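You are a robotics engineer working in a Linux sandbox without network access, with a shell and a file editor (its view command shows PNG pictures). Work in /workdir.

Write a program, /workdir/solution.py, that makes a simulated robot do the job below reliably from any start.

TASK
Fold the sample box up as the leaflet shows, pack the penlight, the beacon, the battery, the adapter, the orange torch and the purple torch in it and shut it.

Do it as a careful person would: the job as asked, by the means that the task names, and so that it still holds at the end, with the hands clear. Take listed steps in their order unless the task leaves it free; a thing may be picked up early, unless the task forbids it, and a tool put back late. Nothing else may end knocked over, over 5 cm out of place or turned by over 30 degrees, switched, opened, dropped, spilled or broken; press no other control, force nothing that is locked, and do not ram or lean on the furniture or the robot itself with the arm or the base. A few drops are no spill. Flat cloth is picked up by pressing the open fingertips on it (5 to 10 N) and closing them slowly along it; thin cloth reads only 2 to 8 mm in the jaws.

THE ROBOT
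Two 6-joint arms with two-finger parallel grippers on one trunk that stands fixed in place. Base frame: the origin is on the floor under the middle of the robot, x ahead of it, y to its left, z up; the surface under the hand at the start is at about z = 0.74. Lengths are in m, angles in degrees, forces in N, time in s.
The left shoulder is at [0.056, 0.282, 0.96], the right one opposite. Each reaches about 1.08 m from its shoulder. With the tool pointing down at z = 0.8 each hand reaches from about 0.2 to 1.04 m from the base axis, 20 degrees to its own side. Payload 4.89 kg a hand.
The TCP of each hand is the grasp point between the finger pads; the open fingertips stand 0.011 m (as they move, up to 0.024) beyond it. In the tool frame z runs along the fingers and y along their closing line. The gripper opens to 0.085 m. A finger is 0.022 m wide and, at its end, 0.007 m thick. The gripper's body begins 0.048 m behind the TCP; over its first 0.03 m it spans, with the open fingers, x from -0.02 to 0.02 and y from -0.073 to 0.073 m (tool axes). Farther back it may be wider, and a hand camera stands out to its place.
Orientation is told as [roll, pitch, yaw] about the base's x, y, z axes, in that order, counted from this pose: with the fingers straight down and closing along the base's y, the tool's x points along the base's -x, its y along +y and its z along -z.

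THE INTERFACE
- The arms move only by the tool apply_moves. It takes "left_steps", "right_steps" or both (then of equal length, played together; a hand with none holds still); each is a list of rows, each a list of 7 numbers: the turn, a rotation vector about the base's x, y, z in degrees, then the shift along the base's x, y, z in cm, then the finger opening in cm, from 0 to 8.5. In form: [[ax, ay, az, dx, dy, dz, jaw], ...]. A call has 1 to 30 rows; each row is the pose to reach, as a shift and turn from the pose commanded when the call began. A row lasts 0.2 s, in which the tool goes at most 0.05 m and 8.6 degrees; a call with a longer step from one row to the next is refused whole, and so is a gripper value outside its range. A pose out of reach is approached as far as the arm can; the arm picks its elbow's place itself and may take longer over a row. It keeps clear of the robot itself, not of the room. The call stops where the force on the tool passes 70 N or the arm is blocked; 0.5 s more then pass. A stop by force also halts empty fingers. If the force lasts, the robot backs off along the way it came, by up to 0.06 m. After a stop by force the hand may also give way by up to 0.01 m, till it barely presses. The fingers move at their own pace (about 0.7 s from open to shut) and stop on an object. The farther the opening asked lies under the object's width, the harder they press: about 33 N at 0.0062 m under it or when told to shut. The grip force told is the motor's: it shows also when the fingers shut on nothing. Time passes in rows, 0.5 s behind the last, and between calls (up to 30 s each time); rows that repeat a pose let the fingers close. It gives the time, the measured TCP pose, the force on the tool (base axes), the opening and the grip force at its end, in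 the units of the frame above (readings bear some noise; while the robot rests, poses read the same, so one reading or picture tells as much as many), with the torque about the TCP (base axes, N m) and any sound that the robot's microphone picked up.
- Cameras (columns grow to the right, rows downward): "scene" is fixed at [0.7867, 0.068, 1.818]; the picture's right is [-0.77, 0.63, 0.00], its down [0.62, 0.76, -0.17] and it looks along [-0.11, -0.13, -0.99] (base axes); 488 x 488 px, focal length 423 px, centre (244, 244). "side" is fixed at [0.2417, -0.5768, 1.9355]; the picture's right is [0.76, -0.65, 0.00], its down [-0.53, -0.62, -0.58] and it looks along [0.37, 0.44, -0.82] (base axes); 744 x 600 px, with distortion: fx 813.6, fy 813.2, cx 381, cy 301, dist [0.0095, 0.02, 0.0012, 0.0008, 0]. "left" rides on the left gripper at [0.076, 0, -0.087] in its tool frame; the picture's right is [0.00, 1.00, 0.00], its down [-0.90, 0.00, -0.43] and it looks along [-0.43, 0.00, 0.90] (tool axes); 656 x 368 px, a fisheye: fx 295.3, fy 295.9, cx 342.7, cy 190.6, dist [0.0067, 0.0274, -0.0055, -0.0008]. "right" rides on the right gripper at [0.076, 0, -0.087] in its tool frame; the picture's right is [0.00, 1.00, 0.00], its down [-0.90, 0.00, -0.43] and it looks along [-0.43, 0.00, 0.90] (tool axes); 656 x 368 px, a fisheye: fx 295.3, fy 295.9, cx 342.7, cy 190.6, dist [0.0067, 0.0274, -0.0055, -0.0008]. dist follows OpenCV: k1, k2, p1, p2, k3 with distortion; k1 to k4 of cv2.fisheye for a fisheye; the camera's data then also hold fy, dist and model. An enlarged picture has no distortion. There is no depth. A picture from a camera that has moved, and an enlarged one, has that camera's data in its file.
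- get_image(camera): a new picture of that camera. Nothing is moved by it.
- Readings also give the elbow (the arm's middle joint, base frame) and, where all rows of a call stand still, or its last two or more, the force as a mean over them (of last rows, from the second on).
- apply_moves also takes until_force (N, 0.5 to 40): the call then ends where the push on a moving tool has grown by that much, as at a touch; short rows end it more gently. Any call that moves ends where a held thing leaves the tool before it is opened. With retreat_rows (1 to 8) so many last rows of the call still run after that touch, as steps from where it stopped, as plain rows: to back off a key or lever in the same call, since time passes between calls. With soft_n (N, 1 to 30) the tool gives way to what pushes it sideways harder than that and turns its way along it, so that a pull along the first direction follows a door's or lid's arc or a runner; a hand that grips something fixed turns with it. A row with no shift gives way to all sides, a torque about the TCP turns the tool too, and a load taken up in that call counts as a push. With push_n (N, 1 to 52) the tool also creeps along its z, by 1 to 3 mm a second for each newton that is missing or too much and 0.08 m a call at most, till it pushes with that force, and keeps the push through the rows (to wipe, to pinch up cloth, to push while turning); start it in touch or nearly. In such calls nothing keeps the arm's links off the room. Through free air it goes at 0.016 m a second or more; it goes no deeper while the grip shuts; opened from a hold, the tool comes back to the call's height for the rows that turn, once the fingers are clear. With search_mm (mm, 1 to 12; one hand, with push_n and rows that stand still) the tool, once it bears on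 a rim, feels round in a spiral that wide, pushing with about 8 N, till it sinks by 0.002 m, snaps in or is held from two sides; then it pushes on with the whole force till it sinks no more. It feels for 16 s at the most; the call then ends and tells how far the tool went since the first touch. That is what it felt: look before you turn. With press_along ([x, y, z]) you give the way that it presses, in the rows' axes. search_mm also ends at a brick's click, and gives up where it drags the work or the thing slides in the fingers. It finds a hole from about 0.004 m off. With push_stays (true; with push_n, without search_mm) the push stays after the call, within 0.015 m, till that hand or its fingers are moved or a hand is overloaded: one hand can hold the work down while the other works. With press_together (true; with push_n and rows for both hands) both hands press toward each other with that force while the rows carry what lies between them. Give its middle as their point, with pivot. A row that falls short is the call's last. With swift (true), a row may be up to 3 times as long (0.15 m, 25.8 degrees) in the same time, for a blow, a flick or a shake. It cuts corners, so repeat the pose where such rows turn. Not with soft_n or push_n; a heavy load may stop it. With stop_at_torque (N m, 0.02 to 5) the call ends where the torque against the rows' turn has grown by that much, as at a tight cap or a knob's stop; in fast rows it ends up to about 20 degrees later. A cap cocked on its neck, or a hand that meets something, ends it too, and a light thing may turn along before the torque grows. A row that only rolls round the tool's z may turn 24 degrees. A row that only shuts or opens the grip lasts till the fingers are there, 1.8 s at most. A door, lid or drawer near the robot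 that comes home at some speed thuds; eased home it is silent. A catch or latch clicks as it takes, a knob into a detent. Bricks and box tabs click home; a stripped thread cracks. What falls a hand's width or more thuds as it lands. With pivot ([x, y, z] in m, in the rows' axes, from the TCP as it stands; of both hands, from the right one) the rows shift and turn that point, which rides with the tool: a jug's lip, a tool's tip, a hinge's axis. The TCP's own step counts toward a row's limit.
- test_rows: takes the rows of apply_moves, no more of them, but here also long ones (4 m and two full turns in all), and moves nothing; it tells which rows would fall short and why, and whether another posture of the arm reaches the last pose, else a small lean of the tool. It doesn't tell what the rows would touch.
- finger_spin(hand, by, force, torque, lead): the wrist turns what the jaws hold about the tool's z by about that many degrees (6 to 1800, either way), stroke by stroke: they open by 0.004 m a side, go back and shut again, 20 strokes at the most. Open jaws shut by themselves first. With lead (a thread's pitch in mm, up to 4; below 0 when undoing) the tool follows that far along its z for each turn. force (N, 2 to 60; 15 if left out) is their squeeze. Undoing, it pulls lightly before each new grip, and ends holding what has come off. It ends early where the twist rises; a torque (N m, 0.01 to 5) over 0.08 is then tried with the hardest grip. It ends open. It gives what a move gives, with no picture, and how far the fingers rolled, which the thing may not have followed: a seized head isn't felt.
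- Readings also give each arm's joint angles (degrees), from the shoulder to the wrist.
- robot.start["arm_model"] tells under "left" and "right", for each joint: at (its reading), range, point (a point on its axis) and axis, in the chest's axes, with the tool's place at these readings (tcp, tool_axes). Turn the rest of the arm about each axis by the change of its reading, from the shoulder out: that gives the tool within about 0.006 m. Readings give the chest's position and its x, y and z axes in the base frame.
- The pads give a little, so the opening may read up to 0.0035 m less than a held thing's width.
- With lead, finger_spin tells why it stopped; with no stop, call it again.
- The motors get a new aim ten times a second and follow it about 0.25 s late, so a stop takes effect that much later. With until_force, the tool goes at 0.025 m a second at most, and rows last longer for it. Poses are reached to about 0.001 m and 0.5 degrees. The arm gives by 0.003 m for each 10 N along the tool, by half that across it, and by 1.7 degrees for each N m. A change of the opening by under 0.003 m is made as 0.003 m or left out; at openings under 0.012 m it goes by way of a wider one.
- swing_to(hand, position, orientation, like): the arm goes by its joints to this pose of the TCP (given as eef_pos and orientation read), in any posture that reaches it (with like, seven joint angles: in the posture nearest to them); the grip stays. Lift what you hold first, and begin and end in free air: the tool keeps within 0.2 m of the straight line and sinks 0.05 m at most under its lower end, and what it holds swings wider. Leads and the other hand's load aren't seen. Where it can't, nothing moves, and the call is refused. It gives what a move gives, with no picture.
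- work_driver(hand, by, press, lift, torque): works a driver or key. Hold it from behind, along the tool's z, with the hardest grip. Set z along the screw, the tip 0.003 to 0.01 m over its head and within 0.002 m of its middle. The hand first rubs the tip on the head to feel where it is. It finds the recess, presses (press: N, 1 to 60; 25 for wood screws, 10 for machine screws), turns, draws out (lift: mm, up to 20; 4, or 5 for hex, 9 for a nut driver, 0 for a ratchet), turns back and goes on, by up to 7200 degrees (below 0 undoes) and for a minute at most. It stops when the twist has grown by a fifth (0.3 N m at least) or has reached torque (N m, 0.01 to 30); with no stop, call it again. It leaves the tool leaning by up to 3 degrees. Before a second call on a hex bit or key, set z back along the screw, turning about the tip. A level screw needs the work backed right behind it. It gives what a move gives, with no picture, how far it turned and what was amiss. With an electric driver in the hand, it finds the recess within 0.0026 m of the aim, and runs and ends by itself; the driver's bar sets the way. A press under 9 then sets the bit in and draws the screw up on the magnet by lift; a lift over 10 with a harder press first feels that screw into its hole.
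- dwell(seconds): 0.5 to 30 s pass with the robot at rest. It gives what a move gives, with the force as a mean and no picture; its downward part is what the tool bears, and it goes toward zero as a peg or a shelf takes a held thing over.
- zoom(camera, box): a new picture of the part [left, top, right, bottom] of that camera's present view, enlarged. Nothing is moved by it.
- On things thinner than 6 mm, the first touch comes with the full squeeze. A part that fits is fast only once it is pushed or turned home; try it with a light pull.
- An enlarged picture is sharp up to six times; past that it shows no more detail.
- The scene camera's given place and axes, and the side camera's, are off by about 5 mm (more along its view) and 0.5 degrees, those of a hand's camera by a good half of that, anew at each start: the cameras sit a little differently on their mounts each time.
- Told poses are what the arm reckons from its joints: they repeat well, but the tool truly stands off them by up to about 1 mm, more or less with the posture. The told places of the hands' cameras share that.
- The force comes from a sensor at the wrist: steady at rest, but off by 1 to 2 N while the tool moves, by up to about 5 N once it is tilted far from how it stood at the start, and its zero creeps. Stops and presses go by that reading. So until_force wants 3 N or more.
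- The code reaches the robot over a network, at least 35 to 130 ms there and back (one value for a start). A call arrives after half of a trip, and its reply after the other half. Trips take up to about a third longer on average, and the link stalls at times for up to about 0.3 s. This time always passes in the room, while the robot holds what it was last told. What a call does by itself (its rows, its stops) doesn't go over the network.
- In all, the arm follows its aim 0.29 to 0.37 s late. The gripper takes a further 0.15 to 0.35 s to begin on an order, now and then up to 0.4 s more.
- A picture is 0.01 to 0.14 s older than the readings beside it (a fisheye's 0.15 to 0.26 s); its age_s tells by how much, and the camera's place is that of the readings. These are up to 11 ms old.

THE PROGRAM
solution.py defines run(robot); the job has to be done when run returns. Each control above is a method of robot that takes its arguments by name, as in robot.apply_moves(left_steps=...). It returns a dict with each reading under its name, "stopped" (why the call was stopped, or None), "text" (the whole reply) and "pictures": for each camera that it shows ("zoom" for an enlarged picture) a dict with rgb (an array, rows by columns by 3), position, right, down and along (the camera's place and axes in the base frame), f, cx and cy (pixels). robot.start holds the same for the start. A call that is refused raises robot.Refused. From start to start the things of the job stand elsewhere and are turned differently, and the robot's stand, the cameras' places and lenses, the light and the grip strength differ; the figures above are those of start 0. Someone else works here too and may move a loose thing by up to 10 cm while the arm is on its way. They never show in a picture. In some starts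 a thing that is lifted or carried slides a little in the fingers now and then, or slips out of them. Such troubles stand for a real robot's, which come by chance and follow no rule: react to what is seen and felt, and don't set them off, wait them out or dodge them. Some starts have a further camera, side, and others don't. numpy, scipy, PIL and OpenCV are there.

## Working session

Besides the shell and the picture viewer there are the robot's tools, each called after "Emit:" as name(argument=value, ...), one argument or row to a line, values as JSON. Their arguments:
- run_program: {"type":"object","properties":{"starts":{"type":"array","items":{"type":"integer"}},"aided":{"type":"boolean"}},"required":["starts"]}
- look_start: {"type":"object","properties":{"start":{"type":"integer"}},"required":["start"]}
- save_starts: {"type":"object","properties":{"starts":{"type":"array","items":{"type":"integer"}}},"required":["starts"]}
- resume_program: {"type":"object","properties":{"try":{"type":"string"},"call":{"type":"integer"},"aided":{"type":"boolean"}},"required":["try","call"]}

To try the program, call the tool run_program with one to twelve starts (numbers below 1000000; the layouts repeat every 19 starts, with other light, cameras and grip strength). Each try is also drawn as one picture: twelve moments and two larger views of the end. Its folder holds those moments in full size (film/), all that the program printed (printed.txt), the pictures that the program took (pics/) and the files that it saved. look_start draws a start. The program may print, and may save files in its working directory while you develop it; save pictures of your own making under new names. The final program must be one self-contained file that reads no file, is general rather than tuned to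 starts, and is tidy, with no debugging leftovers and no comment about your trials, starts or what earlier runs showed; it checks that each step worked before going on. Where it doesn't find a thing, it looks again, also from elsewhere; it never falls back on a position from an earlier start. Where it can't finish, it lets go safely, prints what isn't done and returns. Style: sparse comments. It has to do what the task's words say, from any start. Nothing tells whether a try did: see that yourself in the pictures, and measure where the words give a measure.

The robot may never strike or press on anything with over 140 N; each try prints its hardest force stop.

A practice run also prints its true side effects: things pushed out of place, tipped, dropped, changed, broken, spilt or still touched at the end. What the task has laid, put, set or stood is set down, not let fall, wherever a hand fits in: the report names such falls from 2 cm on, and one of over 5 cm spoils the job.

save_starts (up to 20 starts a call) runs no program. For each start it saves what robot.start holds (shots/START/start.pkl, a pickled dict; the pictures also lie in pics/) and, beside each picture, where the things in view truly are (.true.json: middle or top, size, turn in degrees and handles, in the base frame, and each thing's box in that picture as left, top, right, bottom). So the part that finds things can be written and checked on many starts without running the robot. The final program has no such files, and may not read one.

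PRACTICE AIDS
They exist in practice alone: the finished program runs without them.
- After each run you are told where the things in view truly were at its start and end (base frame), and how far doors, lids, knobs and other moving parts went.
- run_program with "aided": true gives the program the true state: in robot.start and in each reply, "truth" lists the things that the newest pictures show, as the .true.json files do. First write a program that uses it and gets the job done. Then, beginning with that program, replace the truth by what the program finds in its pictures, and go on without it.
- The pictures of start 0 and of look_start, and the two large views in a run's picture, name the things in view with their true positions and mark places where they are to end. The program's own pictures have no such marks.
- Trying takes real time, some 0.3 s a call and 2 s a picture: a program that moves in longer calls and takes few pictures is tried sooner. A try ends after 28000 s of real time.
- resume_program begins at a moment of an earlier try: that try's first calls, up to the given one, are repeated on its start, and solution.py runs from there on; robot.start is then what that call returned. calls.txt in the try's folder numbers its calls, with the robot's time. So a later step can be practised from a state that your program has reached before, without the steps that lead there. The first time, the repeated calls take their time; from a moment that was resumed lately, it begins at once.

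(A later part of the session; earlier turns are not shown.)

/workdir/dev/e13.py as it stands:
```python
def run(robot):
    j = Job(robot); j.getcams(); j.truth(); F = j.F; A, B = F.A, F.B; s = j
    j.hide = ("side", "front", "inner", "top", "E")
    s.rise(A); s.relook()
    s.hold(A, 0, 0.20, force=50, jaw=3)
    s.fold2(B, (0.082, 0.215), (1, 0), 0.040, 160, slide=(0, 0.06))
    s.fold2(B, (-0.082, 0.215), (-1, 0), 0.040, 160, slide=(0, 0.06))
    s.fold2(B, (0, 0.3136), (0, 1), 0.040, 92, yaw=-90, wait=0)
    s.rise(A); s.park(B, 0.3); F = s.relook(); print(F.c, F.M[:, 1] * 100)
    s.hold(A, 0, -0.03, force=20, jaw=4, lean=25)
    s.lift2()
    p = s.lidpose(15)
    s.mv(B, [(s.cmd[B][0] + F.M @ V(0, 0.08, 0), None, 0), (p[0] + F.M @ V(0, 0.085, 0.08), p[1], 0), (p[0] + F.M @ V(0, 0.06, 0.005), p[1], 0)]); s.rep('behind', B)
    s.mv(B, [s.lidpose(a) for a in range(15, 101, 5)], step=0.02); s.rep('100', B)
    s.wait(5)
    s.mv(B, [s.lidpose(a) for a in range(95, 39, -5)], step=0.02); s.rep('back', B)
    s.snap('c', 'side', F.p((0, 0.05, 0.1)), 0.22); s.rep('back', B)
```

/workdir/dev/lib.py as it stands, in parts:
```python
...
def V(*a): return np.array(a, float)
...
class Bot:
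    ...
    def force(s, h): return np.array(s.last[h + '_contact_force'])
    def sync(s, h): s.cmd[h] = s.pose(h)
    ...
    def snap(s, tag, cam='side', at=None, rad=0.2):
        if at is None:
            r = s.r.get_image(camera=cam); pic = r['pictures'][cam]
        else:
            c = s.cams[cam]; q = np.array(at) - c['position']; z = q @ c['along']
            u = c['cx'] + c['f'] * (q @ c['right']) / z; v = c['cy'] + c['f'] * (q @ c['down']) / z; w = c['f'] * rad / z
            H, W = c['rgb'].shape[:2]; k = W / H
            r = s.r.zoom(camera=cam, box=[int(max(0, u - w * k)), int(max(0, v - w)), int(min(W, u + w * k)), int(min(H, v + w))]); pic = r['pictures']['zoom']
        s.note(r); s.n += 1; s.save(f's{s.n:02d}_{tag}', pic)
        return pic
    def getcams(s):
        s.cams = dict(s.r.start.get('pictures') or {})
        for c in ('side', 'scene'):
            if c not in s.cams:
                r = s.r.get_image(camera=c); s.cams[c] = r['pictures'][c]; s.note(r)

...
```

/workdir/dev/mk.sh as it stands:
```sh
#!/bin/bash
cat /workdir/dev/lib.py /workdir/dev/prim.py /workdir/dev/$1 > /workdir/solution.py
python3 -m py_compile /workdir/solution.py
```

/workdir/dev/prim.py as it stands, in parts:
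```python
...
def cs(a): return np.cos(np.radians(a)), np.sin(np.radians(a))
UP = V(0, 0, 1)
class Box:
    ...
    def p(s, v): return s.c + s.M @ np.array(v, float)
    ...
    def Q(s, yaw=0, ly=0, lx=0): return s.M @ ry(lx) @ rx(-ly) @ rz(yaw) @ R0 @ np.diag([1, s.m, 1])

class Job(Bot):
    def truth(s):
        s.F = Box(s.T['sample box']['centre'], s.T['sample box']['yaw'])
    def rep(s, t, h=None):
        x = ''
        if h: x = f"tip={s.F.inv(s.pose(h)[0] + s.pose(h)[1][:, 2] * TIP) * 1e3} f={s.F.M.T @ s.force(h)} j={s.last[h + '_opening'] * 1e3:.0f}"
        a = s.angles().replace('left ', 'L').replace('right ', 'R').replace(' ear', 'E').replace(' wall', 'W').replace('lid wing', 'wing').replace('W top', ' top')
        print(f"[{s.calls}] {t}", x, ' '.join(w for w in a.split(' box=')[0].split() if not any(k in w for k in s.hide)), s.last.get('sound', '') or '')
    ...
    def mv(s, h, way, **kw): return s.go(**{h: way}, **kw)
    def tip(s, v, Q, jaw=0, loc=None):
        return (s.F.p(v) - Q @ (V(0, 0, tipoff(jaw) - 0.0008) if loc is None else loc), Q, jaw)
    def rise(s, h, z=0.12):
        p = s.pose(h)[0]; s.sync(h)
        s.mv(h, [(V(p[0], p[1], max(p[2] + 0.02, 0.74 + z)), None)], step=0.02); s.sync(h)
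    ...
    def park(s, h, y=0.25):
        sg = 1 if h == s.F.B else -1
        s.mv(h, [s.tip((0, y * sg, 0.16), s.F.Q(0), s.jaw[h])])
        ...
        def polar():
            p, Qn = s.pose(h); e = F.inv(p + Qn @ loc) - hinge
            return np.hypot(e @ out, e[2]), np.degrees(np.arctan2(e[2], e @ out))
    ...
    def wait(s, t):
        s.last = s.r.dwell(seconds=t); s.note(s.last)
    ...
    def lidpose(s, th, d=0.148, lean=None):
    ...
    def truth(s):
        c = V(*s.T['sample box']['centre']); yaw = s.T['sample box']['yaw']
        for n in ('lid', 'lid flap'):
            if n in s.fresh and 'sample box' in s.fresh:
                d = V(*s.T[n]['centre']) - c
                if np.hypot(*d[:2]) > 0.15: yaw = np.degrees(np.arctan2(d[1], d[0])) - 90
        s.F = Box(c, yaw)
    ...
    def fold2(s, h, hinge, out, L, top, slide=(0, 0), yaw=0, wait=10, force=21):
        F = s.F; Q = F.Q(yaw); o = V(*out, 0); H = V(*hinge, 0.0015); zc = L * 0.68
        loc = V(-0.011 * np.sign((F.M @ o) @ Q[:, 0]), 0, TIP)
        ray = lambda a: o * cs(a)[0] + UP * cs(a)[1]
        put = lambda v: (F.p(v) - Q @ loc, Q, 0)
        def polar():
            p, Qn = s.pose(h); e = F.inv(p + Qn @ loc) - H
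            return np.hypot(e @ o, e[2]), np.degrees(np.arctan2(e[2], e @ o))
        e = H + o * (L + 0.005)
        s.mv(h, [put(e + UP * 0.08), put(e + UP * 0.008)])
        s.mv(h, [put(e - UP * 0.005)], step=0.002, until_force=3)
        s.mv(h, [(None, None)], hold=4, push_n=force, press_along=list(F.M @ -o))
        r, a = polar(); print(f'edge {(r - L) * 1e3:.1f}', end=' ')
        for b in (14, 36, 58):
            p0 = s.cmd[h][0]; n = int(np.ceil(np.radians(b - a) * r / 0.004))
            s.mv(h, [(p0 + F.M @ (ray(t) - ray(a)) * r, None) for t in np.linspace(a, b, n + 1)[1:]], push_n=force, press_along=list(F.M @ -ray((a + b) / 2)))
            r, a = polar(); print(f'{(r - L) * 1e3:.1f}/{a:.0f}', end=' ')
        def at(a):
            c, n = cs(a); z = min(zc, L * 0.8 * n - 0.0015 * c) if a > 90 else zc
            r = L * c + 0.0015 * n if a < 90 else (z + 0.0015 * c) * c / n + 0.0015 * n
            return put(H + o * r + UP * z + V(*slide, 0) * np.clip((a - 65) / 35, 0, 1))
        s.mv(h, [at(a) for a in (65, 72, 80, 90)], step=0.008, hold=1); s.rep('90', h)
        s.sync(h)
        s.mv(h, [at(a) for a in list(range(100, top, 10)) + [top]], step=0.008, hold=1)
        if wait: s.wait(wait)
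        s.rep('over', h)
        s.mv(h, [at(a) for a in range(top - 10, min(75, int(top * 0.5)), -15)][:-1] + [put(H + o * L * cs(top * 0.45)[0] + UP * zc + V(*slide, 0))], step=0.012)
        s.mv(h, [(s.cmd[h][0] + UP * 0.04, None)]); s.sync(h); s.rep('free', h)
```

Emit:
resume_program(
  try="032_start1",
  call=130,
  aided=true,
)

```text
start 1: the program ran to its end; ended at 424 s after 57 calls; force stops 0; side effects: sample box is still touched; sample box lid is still touched; picture: runs/034_start1/film.png
truly, at the start (base frame, m): sample box middle [0.62, -0.182, 0.741], turned -5.0 degrees; penlight middle [0.651, 0.302, 0.749], turned -40.0 degrees; sample box inside top [0.62, -0.18, 0.743], turned -5.0 degrees; beacon middle [0.884, 0.322, 0.753], turned 3.0 degrees; battery middle [0.758, 0.243, 0.748], turned -129.0 degrees; adapter middle [0.814, -0.505, 0.751], turned -67.0 degrees; torch middle [0.543, -0.462, 0.751], turned -17.0 degrees; torch middle [0.645, -0.481, 0.751], turned -20.0 degrees; sample box lid flap middle [0.648, 0.151, 0.741], turned to 0.0 degrees (shut 90.0, open 0.0); sample box left lid wing middle [0.539, 0.056, 0.741], turned to 0.0 degrees (shut 90.0, open 0.0); sample box lid middle [0.639, 0.044, 0.741], turned to 0.0 degrees (shut 90.0, open 0.0); sample box inner wall middle [0.606, -0.353, 0.741], turned to 0.0 degrees (shut 90.0, open 0.0); sample box wall top middle [0.608, -0.326, 0.741], turned to -0.0 degrees (shut 90.0, open 0.0); sample box right lid wing middle [0.74, 0.039, 0.741], turned to 0.0 degrees (shut 90.0, open 0.0); sample box front wall middle [0.61, -0.298, 0.741], turned to -0.0 degrees (shut 90.0, open 0.0); sample box right front ear middle [0.721, -0.308, 0.741],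 turned to -0.0 degrees (shut 90.0, open 0.0)
truly, at the end (base frame, m): sample box middle [0.627, -0.184, 0.741], turned -5.0 degrees; penlight middle [0.651, 0.302, 0.749], turned -40.0 degrees; sample box inside top [0.627, -0.182, 0.743], turned -5.0 degrees; beacon middle [0.884, 0.322, 0.753], turned 3.0 degrees; battery middle [0.758, 0.243, 0.748], turned -129.0 degrees; adapter middle [0.814, -0.505, 0.751], turned -67.0 degrees; torch middle [0.543, -0.462, 0.751], turned -17.0 degrees; torch middle [0.645, -0.481, 0.751], turned -20.0 degrees; sample box lid flap middle [0.651, 0.078, 0.904], turned to 47.4 degrees (shut 90.0, open 0.0); sample box inner wall middle [0.62, -0.269, 0.767], turned to 90.9 degrees (shut 90.0, open 0.0); sample box front wall middle [0.619, -0.276, 0.766], turned to 89.4 degrees (shut 90.0, open 0.0); sample box wall top middle [0.619, -0.272, 0.791], turned to 88.3 degrees (shut 90.0, open 0.0); sample box lid middle [0.645, 0.011, 0.829], turned to -0.0 degrees (shut 90.0, open 0.0); sample box left side middle [0.541, -0.176, 0.766], turned to 90.2 degrees (shut 90.0, open 0.0); sample box right side middle [0.713, -0.192, 0.766], turned to 90.0 degrees (shut 90.0, open 0.0); sample box left lid wing middle [0.563, 0.008, 0.845], turned to 93.5 degrees (shut 90.0, open 0.0)
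truly, parts that move: sample box lid flap turns from 90 (shut) to 0 (open) degrees: 0 at the start, 0 to 91.8 on the way, 47.4 at the end; sample box left lid wing turns from 90 (shut) to 0 (open) degrees: 0 at the start, 0 to 156.7 on the way, 93.5 at the end; sample box lid turns from 90 (shut) to 0 (open) degrees: 0 at the start, -1.6 to 10.4 on the way, -0 at the end; sample box inner wall turns from 90 (shut) to 0 (open) degrees: 0 at the start, 0 to 90.9 on the way, 90.9 at the end; sample box wall top turns from 90 (shut) to 0 (open) degrees: -0 at the start, -0 to 88.3 on the way, 88.3 at the end; sample box right lid wing turns from 90 (shut) to 0 (open) degrees: 0 at the start, 0 to 62.6 on the way, 29.9 at the end; sample box front wall turns from 90 (shut) to 0 (open) degrees: -0 at the start, -0 to 89.4 on the way, 89.4 at the end; sample box right front ear turns from 90 (shut) to 0 (open) degrees: -0 at the start, -0 to -0 on the way, -0 at the end
edge 0.5 0.1/13 0.5/41 0.3/62 [14] 90 tip=[ 88.5 257.7  19.9] f=[-0.3 -0.3 -0.2] j=0 backW=-0 Lwing=0 lid=0 lid flap=0 Rwing=30 
[16] over tip=[ 62.9 275.1  13.9] f=[-0.1 -0.9  0.1] j=0 backW=-0 Lwing=0 lid=0 lid flap=0 Rwing=30 
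[18] free tip=[105.1 275.7  67.9] f=[-0.4  0.2 -0.4] j=0 backW=-0 Lwing=0 lid=0 lid flap=0 Rwing=30 
edge 0.5 -0.9/9 -1.1/44 -0.4/62 [25] 90 tip=[-91.9 256.9  24. ] f=[-6. -1.  0.] j=0 backW=-0 Lwing=90 lid=0 lid flap=0 Rwing=30 
[27] over tip=[-61.7 275.6  15.4] f=[-1.9 -0.7  3.2] j=0 backW=-0 Lwing=157 lid=0 lid flap=0 Rwing=30 
[29] free tip=[-103.4  276.1   69.1] f=[-0.5 -0.3 -0.5] j=0 backW=-0 Lwing=94 lid=0 lid flap=0 Rwing=30 
edge 1.1 0.9/14 -0.2/43 -11.0/63 [36] 90 tip=[  0.4 325.3  29. ] f=[0.3 3.9 1.7] j=0 backW=-0 Lwing=94 lid=0 lid flap=92 Rwing=30 
[37] over tip=[  0.4 325.3  29. ] f=[-0.2  3.9  1.7] j=0 backW=-0 Lwing=94 lid=0 lid flap=92 Rwing=30 
[39] free tip=[ -0.3 353.6  67.7] f=[-0.5 -0.6  0. ] j=0 backW=-0 Lwing=94 lid=0 lid flap=48 Rwing=30 
[ 0.6 -0.2  0.7] [ 9.2 99.6  0. ]
[48] grip tip=[  0.4 320.2  18.7] f=[-0.8 -7.1  1.2] j=3 Lwing=94 lid=-0 lid flap=68 
[49] lift tip=[ -0.1 193.2 208.5] f=[ 2.9 -0.7 -2.3] j=3 Lwing=94 lid=10 lid flap=62 
[50] down tip=[  0.5 282.2 130.7] f=[-1.4 -3.7 -2. ] j=3 Lwing=94 lid=3 lid flap=66 
[52] free tip=[ -0.6 277.2 181. ] f=[0.3 0.3 0. ] j=50 lid flap=48 
[53] behind tip=[ -0.2 361.5  36. ] f=[-0.9 -1.  -1.5] j=0 lid flap=48 
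[54] 100 tip=[ -0.9  74.8 197.7] f=[-0.4  0.3 -1.7] j=0 Lwing=94 lid=10 lid flap=47 
[56] back tip=[ -0.4 257.1 116.5] f=[-0.1 -1.2 -0.7] j=0 Lwing=94 lid=-0 lid flap=47 
[57] back tip=[ -0.4 257.1 116.5] f=[-0.1 -1.2 -0.7] j=0 Lwing=94 lid=-0 lid flap=47
```

```bash
cd /workdir/dev
python3 - <<'E'
s=open('prim.py').read()
a=s.index("        for b in (14, 36, 58):"); b=s.index("        s.mv(h, [at(a) for a in list(range(100, top, 10)) + [top]], step=0.008, hold=1)")
s=s[:a]+'''        for b in (14, 33, 50):
            p0 = s.cmd[h][0]; n = int(np.ceil(np.radians(b - a) * r / 0.004))
            s.mv(h, [(p0 + F.M @ (ray(t) - ray(a)) * r, None) for t in np.linspace(a, b, n + 1)[1:]], push_n=force, press_along=list(F.M @ -ray((a + b) / 2)))
            r, a = polar(); print(f'{(r - L) * 1e3:.1f}/{a:.0f}', end=' ')
        S = V(*slide, 0)
        s.mv(h, [put(e + o * 0.004 + UP * L * 0.7), put(e + o * 0.002 + S + UP * 0.012), put(e + S + UP * 0.003)], step=0.012); s.sync(h); s.rep('low', h)
        def at(a):
            c, n = cs(a); z = min(zc, L * 0.8 * n - 0.0015 * c) if a > 90 else min(zc, L * n - 0.012)
            r = L * c + 0.0015 * n if a < 90 else (z + 0.0015 * c) * c / n + 0.0015 * n
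            return put(H + o * r + UP * z + S)
        s.mv(h, [at(a) for a in (28, 36, 44, 52, 60, 70, 80, 90)], step=0.008, hold=1); s.rep('90', h)
'''+s[b:]
open('prim.py','w').write(s)
E
./mk.sh e13.py
```

```text
(no output)
```

Emit:
resume_program(
  try="032_start1",
  call=130,
  aided=true,
)

```text
start 1: the program ran to its end; ended at 430 s after 60 calls; force stops 0; side effects: sample box is still touched; sample box lid is still touched; picture: runs/035_start1/film.png
truly, at the start (base frame, m): sample box middle [0.62, -0.182, 0.741], turned -5.0 degrees; penlight middle [0.651, 0.302, 0.749], turned -40.0 degrees; sample box inside top [0.62, -0.18, 0.743], turned -5.0 degrees; beacon middle [0.884, 0.322, 0.753], turned 3.0 degrees; battery middle [0.758, 0.243, 0.748], turned -129.0 degrees; adapter middle [0.814, -0.505, 0.751], turned -67.0 degrees; torch middle [0.543, -0.462, 0.751], turned -17.0 degrees; torch middle [0.645, -0.481, 0.751], turned -20.0 degrees; sample box lid flap middle [0.648, 0.151, 0.741], turned to 0.0 degrees (shut 90.0, open 0.0); sample box left lid wing middle [0.539, 0.056, 0.741], turned to 0.0 degrees (shut 90.0, open 0.0); sample box lid middle [0.639, 0.044, 0.741], turned to 0.0 degrees (shut 90.0, open 0.0); sample box inner wall middle [0.606, -0.353, 0.741], turned to 0.0 degrees (shut 90.0, open 0.0); sample box wall top middle [0.608, -0.326, 0.741], turned to -0.0 degrees (shut 90.0, open 0.0); sample box right lid wing middle [0.74, 0.039, 0.741], turned to 0.0 degrees (shut 90.0, open 0.0); sample box front wall middle [0.61, -0.298, 0.741], turned to -0.0 degrees (shut 90.0, open 0.0); sample box right front ear middle [0.721, -0.308, 0.741], turned to -0.0 degrees (shut 90.0,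 open 0.0)
truly, at the end (base frame, m): sample box middle [0.627, -0.184, 0.741], turned -5.0 degrees; penlight middle [0.651, 0.302, 0.749], turned -40.0 degrees; sample box inside top [0.627, -0.183, 0.743], turned -5.0 degrees; beacon middle [0.884, 0.322, 0.753], turned 3.0 degrees; battery middle [0.758, 0.243, 0.748], turned -129.0 degrees; adapter middle [0.814, -0.505, 0.751], turned -67.0 degrees; torch middle [0.543, -0.462, 0.751], turned -17.0 degrees; torch middle [0.645, -0.481, 0.751], turned -20.0 degrees; sample box lid flap middle [0.651, 0.078, 0.904], turned to 46.4 degrees (shut 90.0, open 0.0); sample box inner wall middle [0.62, -0.269, 0.767], turned to 90.9 degrees (shut 90.0, open 0.0); sample box front wall middle [0.619, -0.276, 0.766], turned to 89.4 degrees (shut 90.0, open 0.0); sample box wall top middle [0.619, -0.272, 0.791], turned to 88.3 degrees (shut 90.0, open 0.0); sample box left front ear middle [0.563, -0.267, 0.766], turned to 89.6 degrees (shut 90.0, open 0.0); sample box right front ear middle [0.676, -0.277, 0.766], turned to 89.6 degrees (shut 90.0, open 0.0); sample box lid middle [0.645, 0.011, 0.828], turned to -0.0 degrees (shut 90.0, open 0.0); sample box left side middle [0.541, -0.177, 0.766], turned to 90.2 degrees (shut 90.0, open 0.0)
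truly, parts that move: sample box lid flap turns from 90 (shut) to 0 (open) degrees: 0 at the start, 0 to 90.5 on the way, 46.4 at the end; sample box left lid wing turns from 90 (shut) to 0 (open) degrees: 0 at the start, 0 to 156.8 on the way, 93.6 at the end; sample box lid turns from 90 (shut) to 0 (open) degrees: 0 at the start, -0.2 to 10 on the way, -0 at the end; sample box inner wall turns from 90 (shut) to 0 (open) degrees: 0 at the start, 0 to 90.9 on the way, 90.9 at the end; sample box wall top turns from 90 (shut) to 0 (open) degrees: -0 at the start, -0 to 88.3 on the way, 88.3 at the end; sample box right lid wing turns from 90 (shut) to 0 (open) degrees: 0 at the start, 0 to 168.1 on the way, 100.6 at the end; sample box front wall turns from 90 (shut) to 0 (open) degrees: -0 at the start, -0 to 89.4 on the way, 89.4 at the end; sample box right front ear turns from 90 (shut) to 0 (open) degrees: -0 at the start, -0 to 89.6 on the way, 89.6 at the end
edge 0.3 0.3/13 -0.0/37 0.4/54 [14] low tip=[132.7 275.    0.8] f=[-0.4 -0.6  8.3] j=0 backW=-0 Lwing=0 lid=0 lid flap=0 Rwing=24 
[15] 90 tip=[ 94.4 275.6  24.2] f=[ 4.5 -0.6  1.8] j=0 backW=-0 Lwing=0 lid=0 lid flap=0 Rwing=89 
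[17] over tip=[ 62.8 274.6   9.7] f=[2.1 0.3 2.5] j=0 backW=-0 Lwing=0 lid=0 lid flap=0 Rwing=168 
[19] free tip=[104.1 275.4  62.8] f=[-0.5  0.5 -0.4] j=0 backW=-0 Lwing=0 lid=0 lid flap=0 Rwing=101 
edge 1.0 -0.1/10 -1.2/39 -0.7/54 [26] low tip=[-133.6  275.     0.8] f=[-0.2 -0.5  1.7] j=0 backW=-0 Lwing=23 lid=0 lid flap=0 Rwing=101 
[27] 90 tip=[-94.9 274.3  28.7] f=[-4.4  0.1  1.7] j=0 backW=-0 Lwing=86 lid=0 lid flap=0 Rwing=101 
[29] over tip=[-63.3 274.5  15.1] f=[-3.  1.  2.] j=0 backW=-0 Lwing=157 lid=0 lid flap=0 Rwing=101 
[31] free tip=[-105.1  275.1   68.5] f=[-0.  -0.6 -0.9] j=0 backW=-0 Lwing=94 lid=0 lid flap=0 Rwing=101 
edge 1.0 0.6/13 0.6/39 -4.3/54 [38] low tip=[ -0.4 367.7   2.5] f=[-0.2 -0.2 -0.1] j=0 backW=-0 Lwing=94 lid=0 lid flap=27 Rwing=101 
[39] 90 tip=[  0.4 326.4  29.3] f=[ 0.3  3.3 -0.3] j=0 backW=-0 Lwing=94 lid=0 lid flap=90 Rwing=101 
[40] over tip=[  0.3 326.   29.3] f=[0.6 3.4 0.3] j=0 backW=-0 Lwing=94 lid=0 lid flap=90 Rwing=101 
[42] free tip=[  0.2 354.8  68.7] f=[-0.5  0.1  0.3] j=0 backW=-0 Lwing=94 lid=0 lid flap=46 Rwing=101 
[ 0.6 -0.2  0.7] [ 8.9 99.6  0. ]
[51] grip tip=[ -0.2 320.6  20.4] f=[-1.8 -4.3  3.2] j=3 lid flap=69 
[52] lift tip=[ -0.6 192.8 209.4] f=[ 0.4 -0.3 -1.8] j=3 lid flap=61 
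[53] down tip=[  0.1 282.1 131.7] f=[-1.1 -3.4 -1.8] j=3 lid flap=66 
[55] free tip=[  0.1 276.6 181.8] f=[ 0.2  0.6 -0.2] j=50  
[56] behind tip=[  0.  361.8  36.6] f=[ 0.2 -1.5 -1.9] j=0 lid flap=46 
[57] 100 tip=[ -0.3  74.9 198.5] f=[-0.6 -0.2 -2.5] j=0 lid=10 lid flap=46 
[59] back tip=[ -0.  257.9 116.5] f=[-0.3 -1.1 -1.6] j=0 lid=-0 lid flap=46 
[60] back tip=[ -0.  257.9 116.5] f=[-0.3 -1.1 -1.6] j=0 lid=-0 lid flap=46
```

```bash
cd /workdir/dev; cat > e15.py <<'E'
def run(robot):
    j = Job(robot); j.getcams(); j.truth(); F = j.F; A, B = F.A, F.B; s = j
    j.hide = ("side", "front", "inner", "top", "E")
    s.sync(A); p, Q = s.cmd[A]
    s.mv(A, [(p + F.M @ V(0, 0.0, 0.07), Q, None)], step=0.02); s.sync(A)
    L = 40; Q = F.Q(90, ly=-L)
    def corner(y, z): return s.tip((0, y + 0.011 * cs(L)[0], z + 0.011 * cs(L)[1]), Q)
    s.mv(A, [corner(-0.088, 0.09), corner(-0.088, 0.062)])
    s.mv(A, [corner(-0.088, 0.045)], step=0.004, until_force=4)
    s.mv(A, [(None, None)], hold=4, push_n=15, push_stays=True, press_along=[0, 0, -1]); s.rep('hold', A)
    lp = lambda th: s.lidpose(th, d=np.interp(th, (100, 140), (0.148, 0.065)), lean=np.interp(th, (100, 160), (35, 12)))
    s.mv(B, [lp(a) for a in range(45, 146, 5)], step=0.02); s.rep('145', B)
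    s.snap('a', 'side', F.p((0, -0.03, 0.08)), 0.16)
    s.sync(A); Q = F.Q(90)
    face = lambda y, z: s.tip((0, y - 0.011, z), Q)
    s.mv(A, [corner(-0.095, 0.062), corner(-0.13, 0.07)], step=0.02); s.sync(A); s.rep('left', A)
    s.mv(A, [face(-0.135, 0.075)])
    s.mv(B, [lp(a) for a in (150, 155, 159, 162)], step=0.01); s.rep('162', B)
    s.snap('b', 'side', F.p((0, -0.03, 0.08)), 0.16)
    yh, zh = 0.0916 - 0.173 * cs(72)[1], 0.0505 + 0.173 * cs(72)[0]
    at = lambda b: face(yh - 0.0404 * cs(b)[0] - 0.0015 * cs(b)[1], max(0.056, zh - 0.0404 * cs(b)[1] - 0.012))
    for bs in ((20, 30, 40, 50), (60, 70), (78, 85)):
        s.mv(A, [at(b) for b in bs], step=0.006); s.rep(('sweep', s.T['sample box']['centre'][1], (F.M.T @ s.force(B))[1:]), A)
    s.snap('c', 'side', F.p((0, -0.03, 0.08)), 0.16)
    for th in (166, 170, 173):
        s.mv(B, [lp(th)], step=0.002); s.rep((th, s.T['sample box']['centre'][1]), B)
    s.snap('d', 'side', F.p((0, -0.03, 0.08)), 0.16)
    s.mv(A, [face(-0.10, 0.06), face(-0.13, 0.09)], step=0.015); s.rep('left', A)
    s.mv(B, [lp(182)], step=0.002); s.rep('shut', B)
    s.mv(B, [s.tip((0, 0.03, 0.04), F.Q(-90, ly=12))], step=0.002, until_force=8); s.rep('press', B)
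    s.wait(5); s.snap('e', 'side', F.p((0, 0.0, 0.06)), 0.16); s.rep('press', B)
    s.rise(B, 0.16); s.park(B, 0.2); s.snap('f', 'side', F.p((0, 0.0, 0.06)), 0.16); s.rep('off', B)
    for k in range(3):
        s.wait(20); s.snap('g', 'side', F.p((0, 0.0, 0.06)), 0.16); print(s.T['lid']['now'], s.T['lid']['centre'])
E
./mk.sh e15.py
```

```text
(no output)
```

Emit:
resume_program(
  try="035_start1",
  call=190,
  aided=true,
)

```text
start 1: the program ran to its end; ended at 533 s after 34 calls; force stops 0; side effects: none; picture: runs/036_start1/film.png
truly, at the start (base frame, m): sample box middle [0.62, -0.182, 0.741], turned -5.0 degrees; penlight middle [0.651, 0.302, 0.749], turned -40.0 degrees; sample box inside top [0.62, -0.18, 0.743], turned -5.0 degrees; beacon middle [0.884, 0.322, 0.753], turned 3.0 degrees; battery middle [0.758, 0.243, 0.748], turned -129.0 degrees; adapter middle [0.814, -0.505, 0.751], turned -67.0 degrees; torch middle [0.543, -0.462, 0.751], turned -17.0 degrees; torch middle [0.645, -0.481, 0.751], turned -20.0 degrees; sample box lid flap middle [0.648, 0.151, 0.741], turned to 0.0 degrees (shut 90.0, open 0.0); sample box left lid wing middle [0.539, 0.056, 0.741], turned to 0.0 degrees (shut 90.0, open 0.0); sample box lid middle [0.639, 0.044, 0.741], turned to 0.0 degrees (shut 90.0, open 0.0); sample box inner wall middle [0.606, -0.353, 0.741], turned to 0.0 degrees (shut 90.0, open 0.0); sample box wall top middle [0.608, -0.326, 0.741], turned to -0.0 degrees (shut 90.0, open 0.0); sample box right lid wing middle [0.74, 0.039, 0.741], turned to 0.0 degrees (shut 90.0, open 0.0); sample box front wall middle [0.61, -0.298, 0.741], turned to -0.0 degrees (shut 90.0, open 0.0); sample box right front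 ear middle [0.721, -0.308, 0.741], turned to -0.0 degrees (shut 90.0, open 0.0)
truly, at the end (base frame, m): sample box middle [0.628, -0.194, 0.741], turned -6.0 degrees; penlight middle [0.651, 0.302, 0.749], turned -40.0 degrees; sample box inside top [0.628, -0.192, 0.743], turned -6.0 degrees; beacon middle [0.884, 0.322, 0.753], turned 3.0 degrees; battery middle [0.758, 0.243, 0.748], turned -129.0 degrees; adapter middle [0.814, -0.505, 0.751], turned -67.0 degrees; torch middle [0.543, -0.462, 0.751], turned -17.0 degrees; torch middle [0.645, -0.481, 0.751], turned -20.0 degrees; sample box wall top middle [0.619, -0.282, 0.791], turned to 88.3 degrees (shut 90.0, open 0.0); sample box front wall middle [0.619, -0.285, 0.766], turned to 89.4 degrees (shut 90.0, open 0.0); sample box inner wall middle [0.62, -0.278, 0.767], turned to 90.9 degrees (shut 90.0, open 0.0); sample box lid flap middle [0.62, -0.274, 0.764], turned to 85.1 degrees (shut 90.0, open 0.0); sample box left front ear middle [0.562, -0.276, 0.766], turned to 89.6 degrees (shut 90.0, open 0.0); sample box right front ear middle [0.676, -0.288, 0.766], turned to 89.6 degrees (shut 90.0, open 0.0); sample box lid middle [0.629, -0.187, 0.787], turned to 94.6 degrees (shut 90.0, open 0.0); sample box right lid wing middle [0.707, -0.197, 0.768], turned to 99.9 degrees (shut 90.0, open 0.0)
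truly, parts that move: sample box lid flap turns from 90 (shut) to 0 (open) degrees: 0 at the start, 0 to 104.9 on the way, 85.1 at the end; sample box left lid wing turns from 90 (shut) to 0 (open) degrees: 0 at the start, 0 to 156.8 on the way, 93.3 at the end; sample box lid turns from 90 (shut) to 0 (open) degrees: 0 at the start, -0.2 to 94.6 on the way, 94.6 at the end; sample box inner wall turns from 90 (shut) to 0 (open) degrees: 0 at the start, 0 to 90.9 on the way, 90.9 at the end; sample box wall top turns from 90 (shut) to 0 (open) degrees: -0 at the start, -0 to 88.3 on the way, 88.3 at the end; sample box right lid wing turns from 90 (shut) to 0 (open) degrees: 0 at the start, 0 to 168.1 on the way, 99.9 at the end; sample box front wall turns from 90 (shut) to 0 (open) degrees: -0 at the start, -0 to 89.4 on the way, 89.4 at the end; sample box right front ear turns from 90 (shut) to 0 (open) degrees: -0 at the start, -0 to 89.6 on the way, 89.6 at the end
[6] hold tip=[  0.3 -79.7  59.3] f=[-0.6  1.2 14.6] j=0 lid=-0 lid flap=46 Rwing=100 
[7] 145 tip=[-0.2 41.3 92.8] f=[0.4 0.5 1. ] j=0 lid=54 lid flap=46 Rwing=100 
[9] left tip=[  -0.4 -121.8   71.6] f=[0.2 0.4 0.9] j=0 Lwing=94 lid=51 lid flap=47 
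[11] 162 tip=[ 0.4 30.4 73.7] f=[ 0.1 -0.5  0.6] j=0 backW=91 Lwing=94 lid=68 lid flap=47 Rwing=100 
[13] ('sweep', -0.194, array([1.5, 2.7])) tip=[   0.4 -111.2   61.2] f=[ 0.9 -2.8  0.3] j=0 backW=90 lid=68 lid flap=82 
[14] ('sweep', -0.194, array([2.4, 3. ])) tip=[  0.7 -99.   56.1] f=[ 0.1 -2.3  0.4] j=0 backW=90 lid=68 lid flap=101 
[15] ('sweep', -0.194, array([6.7, 4.5])) tip=[  0.7 -91.5  56.2] f=[-0.  -9.4  1.2] j=0 backW=85 lid=73 lid flap=105 
[17] (166, -0.194) tip=[ 0.9 32.6 75. ] f=[-2.7 11.2 13.1] j=0 backW=85 lid=73 lid flap=105 
[18] (170, -0.194) tip=[ 0.9 31.5 74.4] f=[-6.3 15.1 21.1] j=0 backW=86 lid=73 lid flap=104 
[19] (173, -0.194) tip=[ 1.2 31.2 73.6] f=[-7.4 16.6 25. ] j=0 backW=86 lid=74 lid flap=104 
[21] left tip=[   0.7 -140.1   89.9] f=[-0.2  0.7  0.2] j=0 backW=87 Lwing=94 lid=84 lid flap=92 
[22] shut tip=[ 0.6 26.2 53.2] f=[ 0.3 -0.6  2. ] j=0 backW=88 Lwing=93 lid=94 
[23] press tip=[ 0.5 26.5 53.1] f=[-0.2 -0.   1.7] j=0 backW=88 Lwing=93 lid=95 
[25] press tip=[ 0.5 26.4 53.1] f=[-0.2 -0.1  0.8] j=0 backW=88 Lwing=93 lid=95 
[28] off tip=[  0.1 200.  160. ] f=[-0.6 -0.3  0.4] j=0 lid=95 lid flap=85 Rwing=100 
94.6 [0.629, -0.187, 0.787]
94.6 [0.629, -0.187, 0.787]
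94.6 [0.629, -0.187, 0.787]
```

```bash
cd /workdir
python3 - <<'E'
import cv2,numpy as np
ims=[]
for n in (0,5,12):
    ims.append(np.hstack([cv2.imread(f'shots/{n}/pics/000_{c}.png') for c in ('left','right')]))
cv2.imwrite('tmp/a.png',np.vstack(ims))
E
cat shots/0/pics/000_left.json; ls runs/036_start1/pics | head -20
```

```text
{"position": [0.5021, 0.2703, 1.115], "right": [0.0004, 1.0, -0.0013], "down": [0.9023, 0.0001, 0.431], "along": [0.431, -0.0014, -0.9023], "f": 295.3, "cx": 342.7, "cy": 190.6, "fy": 295.9, "dist": [0.0067, 0.0274, -0.0055, -0.0008], "model": "fisheye", "age_s": 0.223}236_zoom.json
236_zoom.png
237_side.json
237_side.png
238_scene.json
238_scene.png
244_zoom.json
244_zoom.png
248_zoom.json
248_zoom.png
252_zoom.json
252_zoom.png
257_zoom.json
257_zoom.png
262_zoom.json
262_zoom.png
265_zoom.json
265_zoom.png
268_zoom.json
268_zoom.png
```

View /workdir/tmp/a.png

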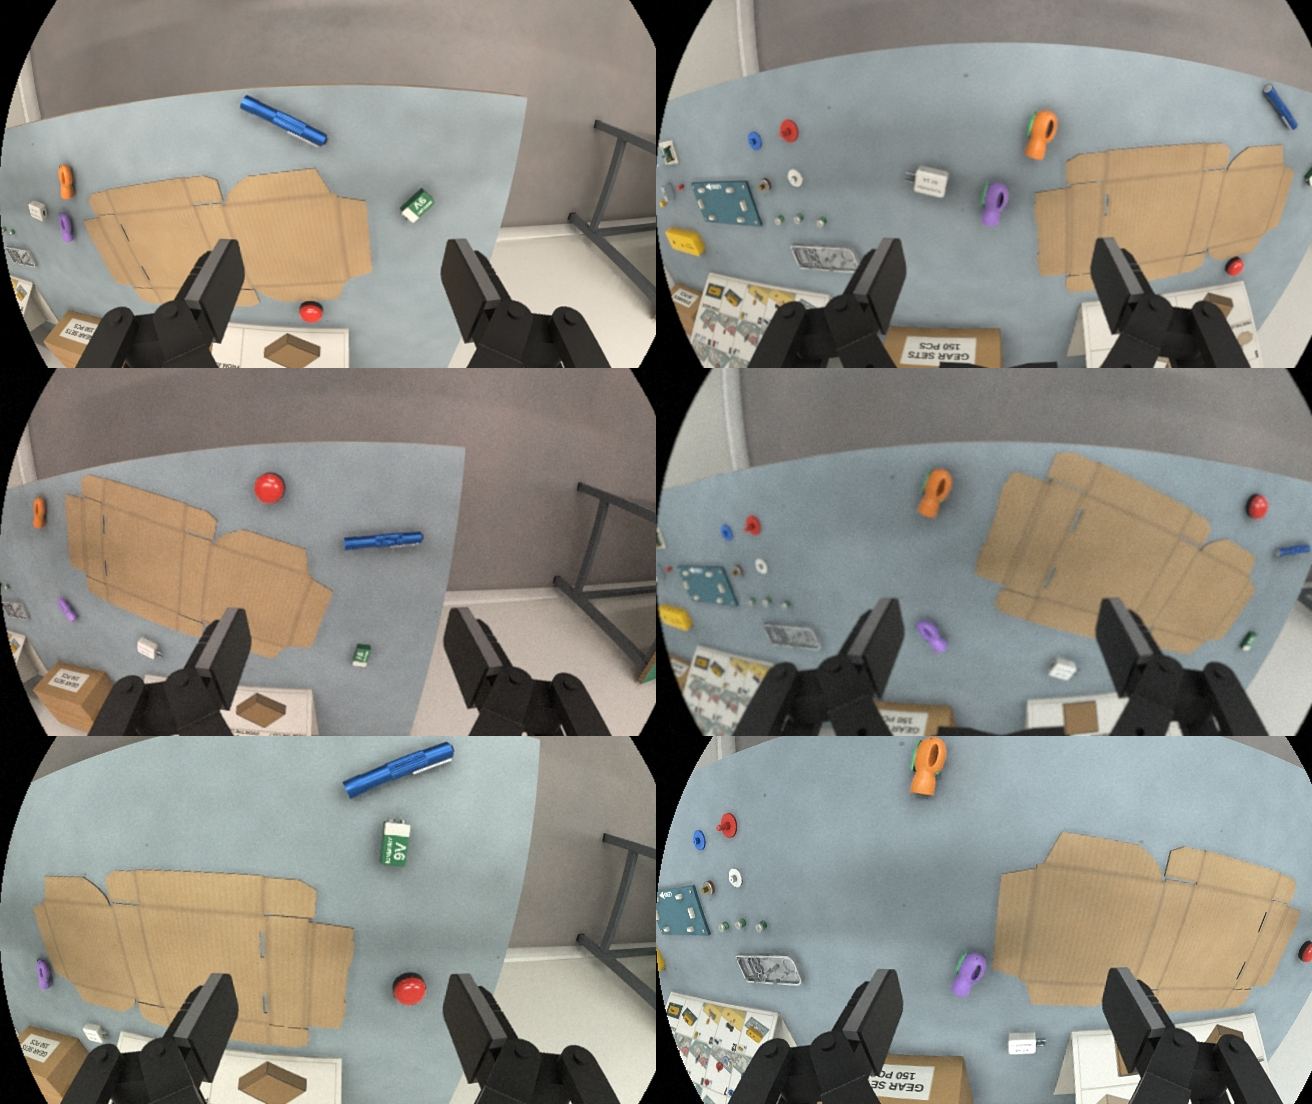

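```bash
cd /workdir; cat > dev/tr.py <<'E'
import json, glob, pickle, numpy as np
def truth(n):
    T = {}
    for f in sorted(glob.glob(f'/workdir/shots/{n}/pics/*.true.json')):
        t = json.load(open(f)); t = t if isinstance(t, list) else t.get('things', t)
        for x in t:
            k = x['name'].replace('sample box ', '')
            if k == 'torch':
                k = 'torch' if 'torch' not in T or T['torch']['centre'] == x['centre'] else 'torch2'
            T[k] = x
    c = np.array(T['sample box']['centre']); d = np.array(T['lid flap']['centre']) - np.array(T['inner wall']['centre'])
    T['pose'] = (c[0], c[1], np.degrees(np.arctan2(d[1], d[0])) - 90)
    return T
def start(n): return pickle.load(open(f'/workdir/shots/{n}/start.pkl', 'rb'))
E
python3 - <<'E'
import sys; sys.path.insert(0,'dev')
from tr import *
import cv2
img=np.full((900,1300,3),255,np.uint8)
P=lambda x,y:(int(600+y*1200),int(450-x*1200))
out=np.array([(.08,-.1925),(.083,-.1465),(.134,-.1465),(.1355,.143),(.082,.143),(.122,.195),(.122,.292),(.076,.3136),(.065,.354)])
out=np.vstack([out,out[::-1]*[-1,1]])
cv2.polylines(img,[np.array([P(*p) for p in out])],True,(0,0,0),2)
col={'penlight':(255,0,0),'beacon':(0,0,255),'battery':(0,150,0),'adapter':(120,120,120),'torch':(0,140,255),'torch2':(200,0,200)}
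for n in range(19):
    T=truth(n); x,y,a=T['pose']; s=start(n)
    c,sn=np.cos(np.radians(a)),np.sin(np.radians(a)); m=1 if c>0 else -1
    print(n,f"{x:.3f} {y:.3f} {a:.1f}",T['sample box']['foot_top_z'],np.round(s['left_eef_pos'],2),np.round(s['right_eef_pos'],2),'side' in s['pictures'],[k for k in col if k not in T])
    for k in col:
        if k not in T: continue
        t=T[k]; d=np.array(t['centre'][:2])-(x,y); b=np.radians(t['yaw']-a)
        q=np.array([d[0]*c+d[1]*sn,-d[0]*sn+d[1]*c]); L,W=t['size'][0]/2,(t['size'][2] if 'torch' in k else t['size'][1])/2
        u=np.array([np.cos(b),np.sin(b)]); v=np.array([-u[1],u[0]])
        pts=[(q+i*L*u+j*W*v)*[m,1] for i,j in((1,1),(1,-1),(-1,-1),(-1,1))]
        cv2.polylines(img,[np.array([P(*p) for p in pts])],True,col[k],1); cv2.putText(img,str(n),P(q[0]*m,q[1]-.005),0,.4,col[k],1)
cv2.imwrite('tmp/a.png',img)
E
```

```text
0 0.800 -0.042 6.6 [0.74, 0.743] [0.58 0.27 1.03] [ 0.64 -0.3   1.03] True []
1 0.620 -0.182 -4.8 [0.74, 0.743] [0.6  0.14 0.98] [ 0.61 -0.44  1.  ] True []
2 0.577 -0.089 -20.9 [0.74, 0.743] [0.57 0.28 1.02] [ 0.54 -0.26  1.04] True []
3 0.706 -0.067 9.9 [0.74, 0.743] [0.67 0.25 1.07] [ 0.63 -0.25  1.02] True []
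4 0.643 -0.090 13.3 [0.74, 0.743] [0.67 0.21 1.05] [ 0.51 -0.22  1.02] True []Traceback (most recent call last):
  File "<stdin>", line 11, in <module>
  File "/workdir/dev/tr.py", line 11, in truth
    c = np.array(T['sample box']['centre']); d = np.array(T['lid flap']['centre']) - np.array(T['inner wall']['centre'])
                                                          ~^^^^^^^^^^^^
KeyError: 'lid flap'
```

View /workdir/tmp/a.png

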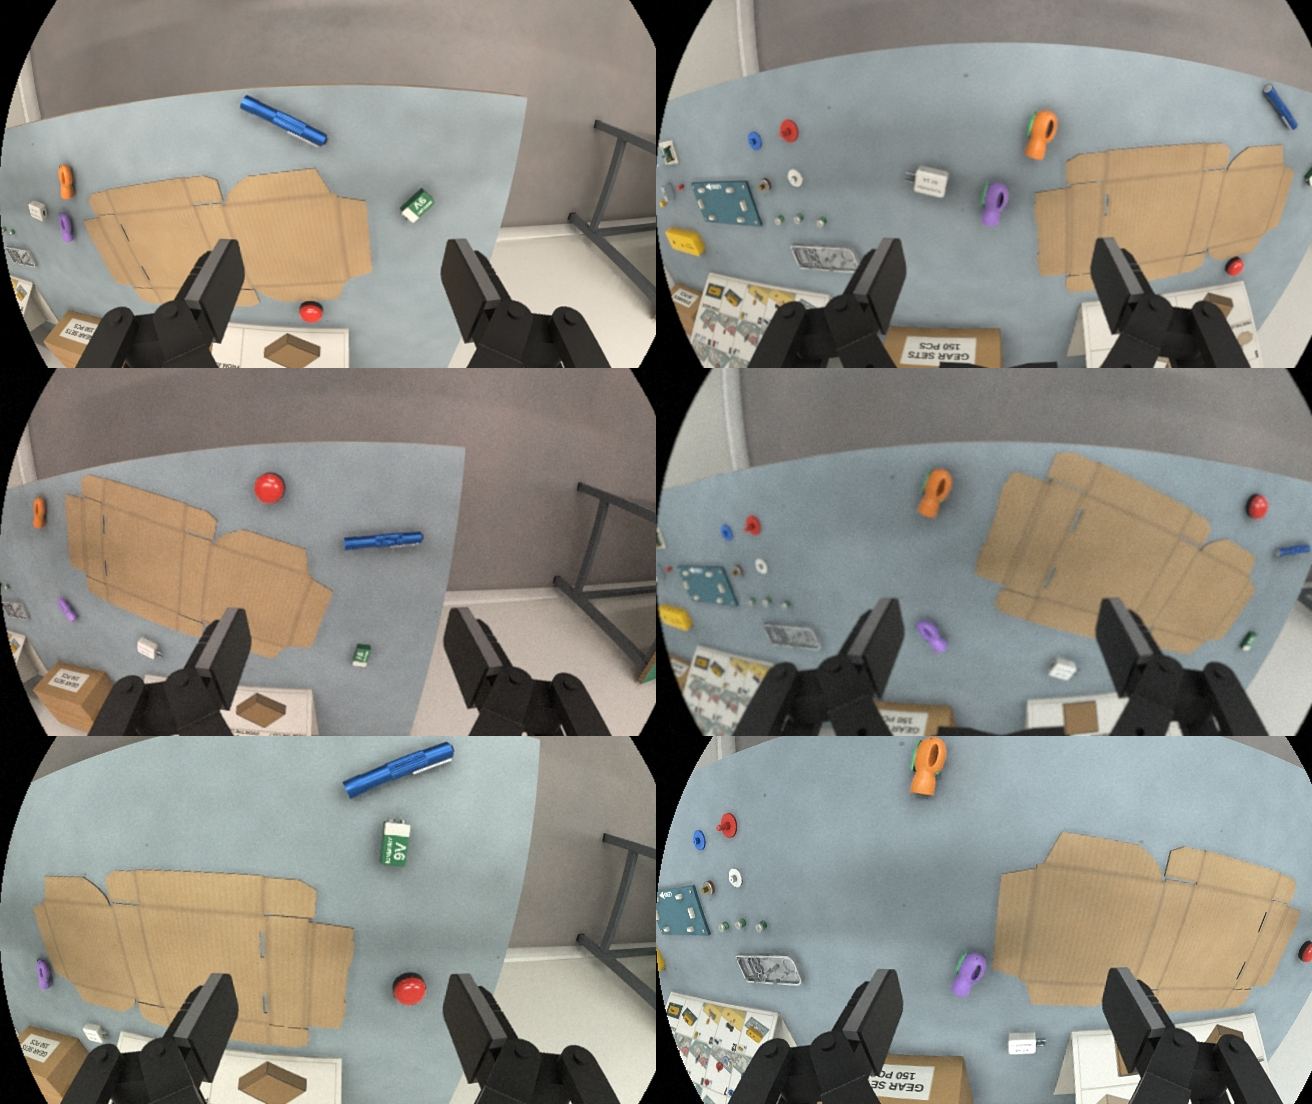

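```bash
cd /workdir; python3 - <<'E'
s=open('dev/tr.py').read()
s=s.replace("d = np.array(T['lid flap']['centre']) - np.array(T['inner wall']['centre'])","hi = next(k for k in ('lid flap', 'lid', 'back wall') if k in T); lo = next(k for k in ('inner wall', 'front wall', 'sample box') if k in T); d = np.array(T[hi]['centre']) - np.array(T[lo]['centre'])")
open('dev/tr.py','w').write(s)
E
python3 - <<'E'
import sys; sys.path.insert(0,'dev')
from tr import *
import cv2
img=np.full((800,1300,3),255,np.uint8)
P=lambda x,y:(int(560+y*1200),int(400-x*1200))
out=np.array([(.08,-.1925),(.083,-.1465),(.134,-.1465),(.1355,.143),(.082,.143),(.122,.195),(.122,.292),(.076,.3136),(.065,.354)])
out=np.vstack([out,out[::-1]*[-1,1]])
cv2.polylines(img,[np.array([P(*p) for p in out])],True,(0,0,0),2)
col={'penlight':(255,0,0),'beacon':(0,0,255),'battery':(0,150,0),'adapter':(120,120,120),'torch':(0,140,255),'torch2':(200,0,200)}
for n in range(19):
    T=truth(n); x,y,a=T['pose']; s=start(n)
    c,sn=np.cos(np.radians(a)),np.sin(np.radians(a)); m=1 if c>0 else -1
    print(n,f"{x:.3f} {y:.3f} {a:.1f}",T['sample box']['foot_top_z'],np.round(s['left_eef_pos'],2),np.round(s['right_eef_pos'],2),'side' in s['pictures'],[k for k in col if k not in T])
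    for k in col:
        if k not in T: continue
        t=T[k]; d=np.array(t['centre'][:2])-(x,y); b=np.radians(t['yaw']-a)
        q=np.array([d[0]*c+d[1]*sn,-d[0]*sn+d[1]*c]); L,W=t['size'][0]/2,(t['size'][2] if 'torch' in k else t['size'][1])/2
        u=np.array([np.cos(b),np.sin(b)]); v=np.array([-u[1],u[0]])
        pts=[(q+i*L*u+j*W*v)*[m,1] for i,j in((1,1),(1,-1),(-1,-1),(-1,1))]
        cv2.polylines(img,[np.array([P(*p) for p in pts])],True,col[k],1); cv2.putText(img,str(n),P(q[0]*m,q[1]-.005),0,.4,col[k],1)
cv2.imwrite('tmp/b.png',img)
E
```

```text
0 0.800 -0.042 6.6 [0.74, 0.743] [0.58 0.27 1.03] [ 0.64 -0.3   1.03] True []
1 0.620 -0.182 -4.8 [0.74, 0.743] [0.6  0.14 0.98] [ 0.61 -0.44  1.  ] True []
2 0.577 -0.089 -20.9 [0.74, 0.743] [0.57 0.28 1.02] [ 0.54 -0.26  1.04] True []
3 0.706 -0.067 9.9 [0.74, 0.743] [0.67 0.25 1.07] [ 0.63 -0.25  1.02] True []
4 0.643 -0.090 13.3 [0.74, 0.743] [0.67 0.21 1.05] [ 0.51 -0.22  1.02] True []Traceback (most recent call last):
  File "<stdin>", line 11, in <module>
  File "/workdir/dev/tr.py", line 11, in truth
    c = np.array(T['sample box']['centre']); hi = next(k for k in ('lid flap', 'lid', 'back wall') if k in T); lo = next(k for k in ('inner wall', 'front wall', 'sample box') if k in T); d = np.array(T[hi]['centre']) - np.array(T[lo]['centre'])
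                                                  ~~~~^^^^^^^^^^^^^^^^^^^^^^^^^^^^^^^^^^^^^^^^^^^^^^^^^^^^^^^
StopIteration
```

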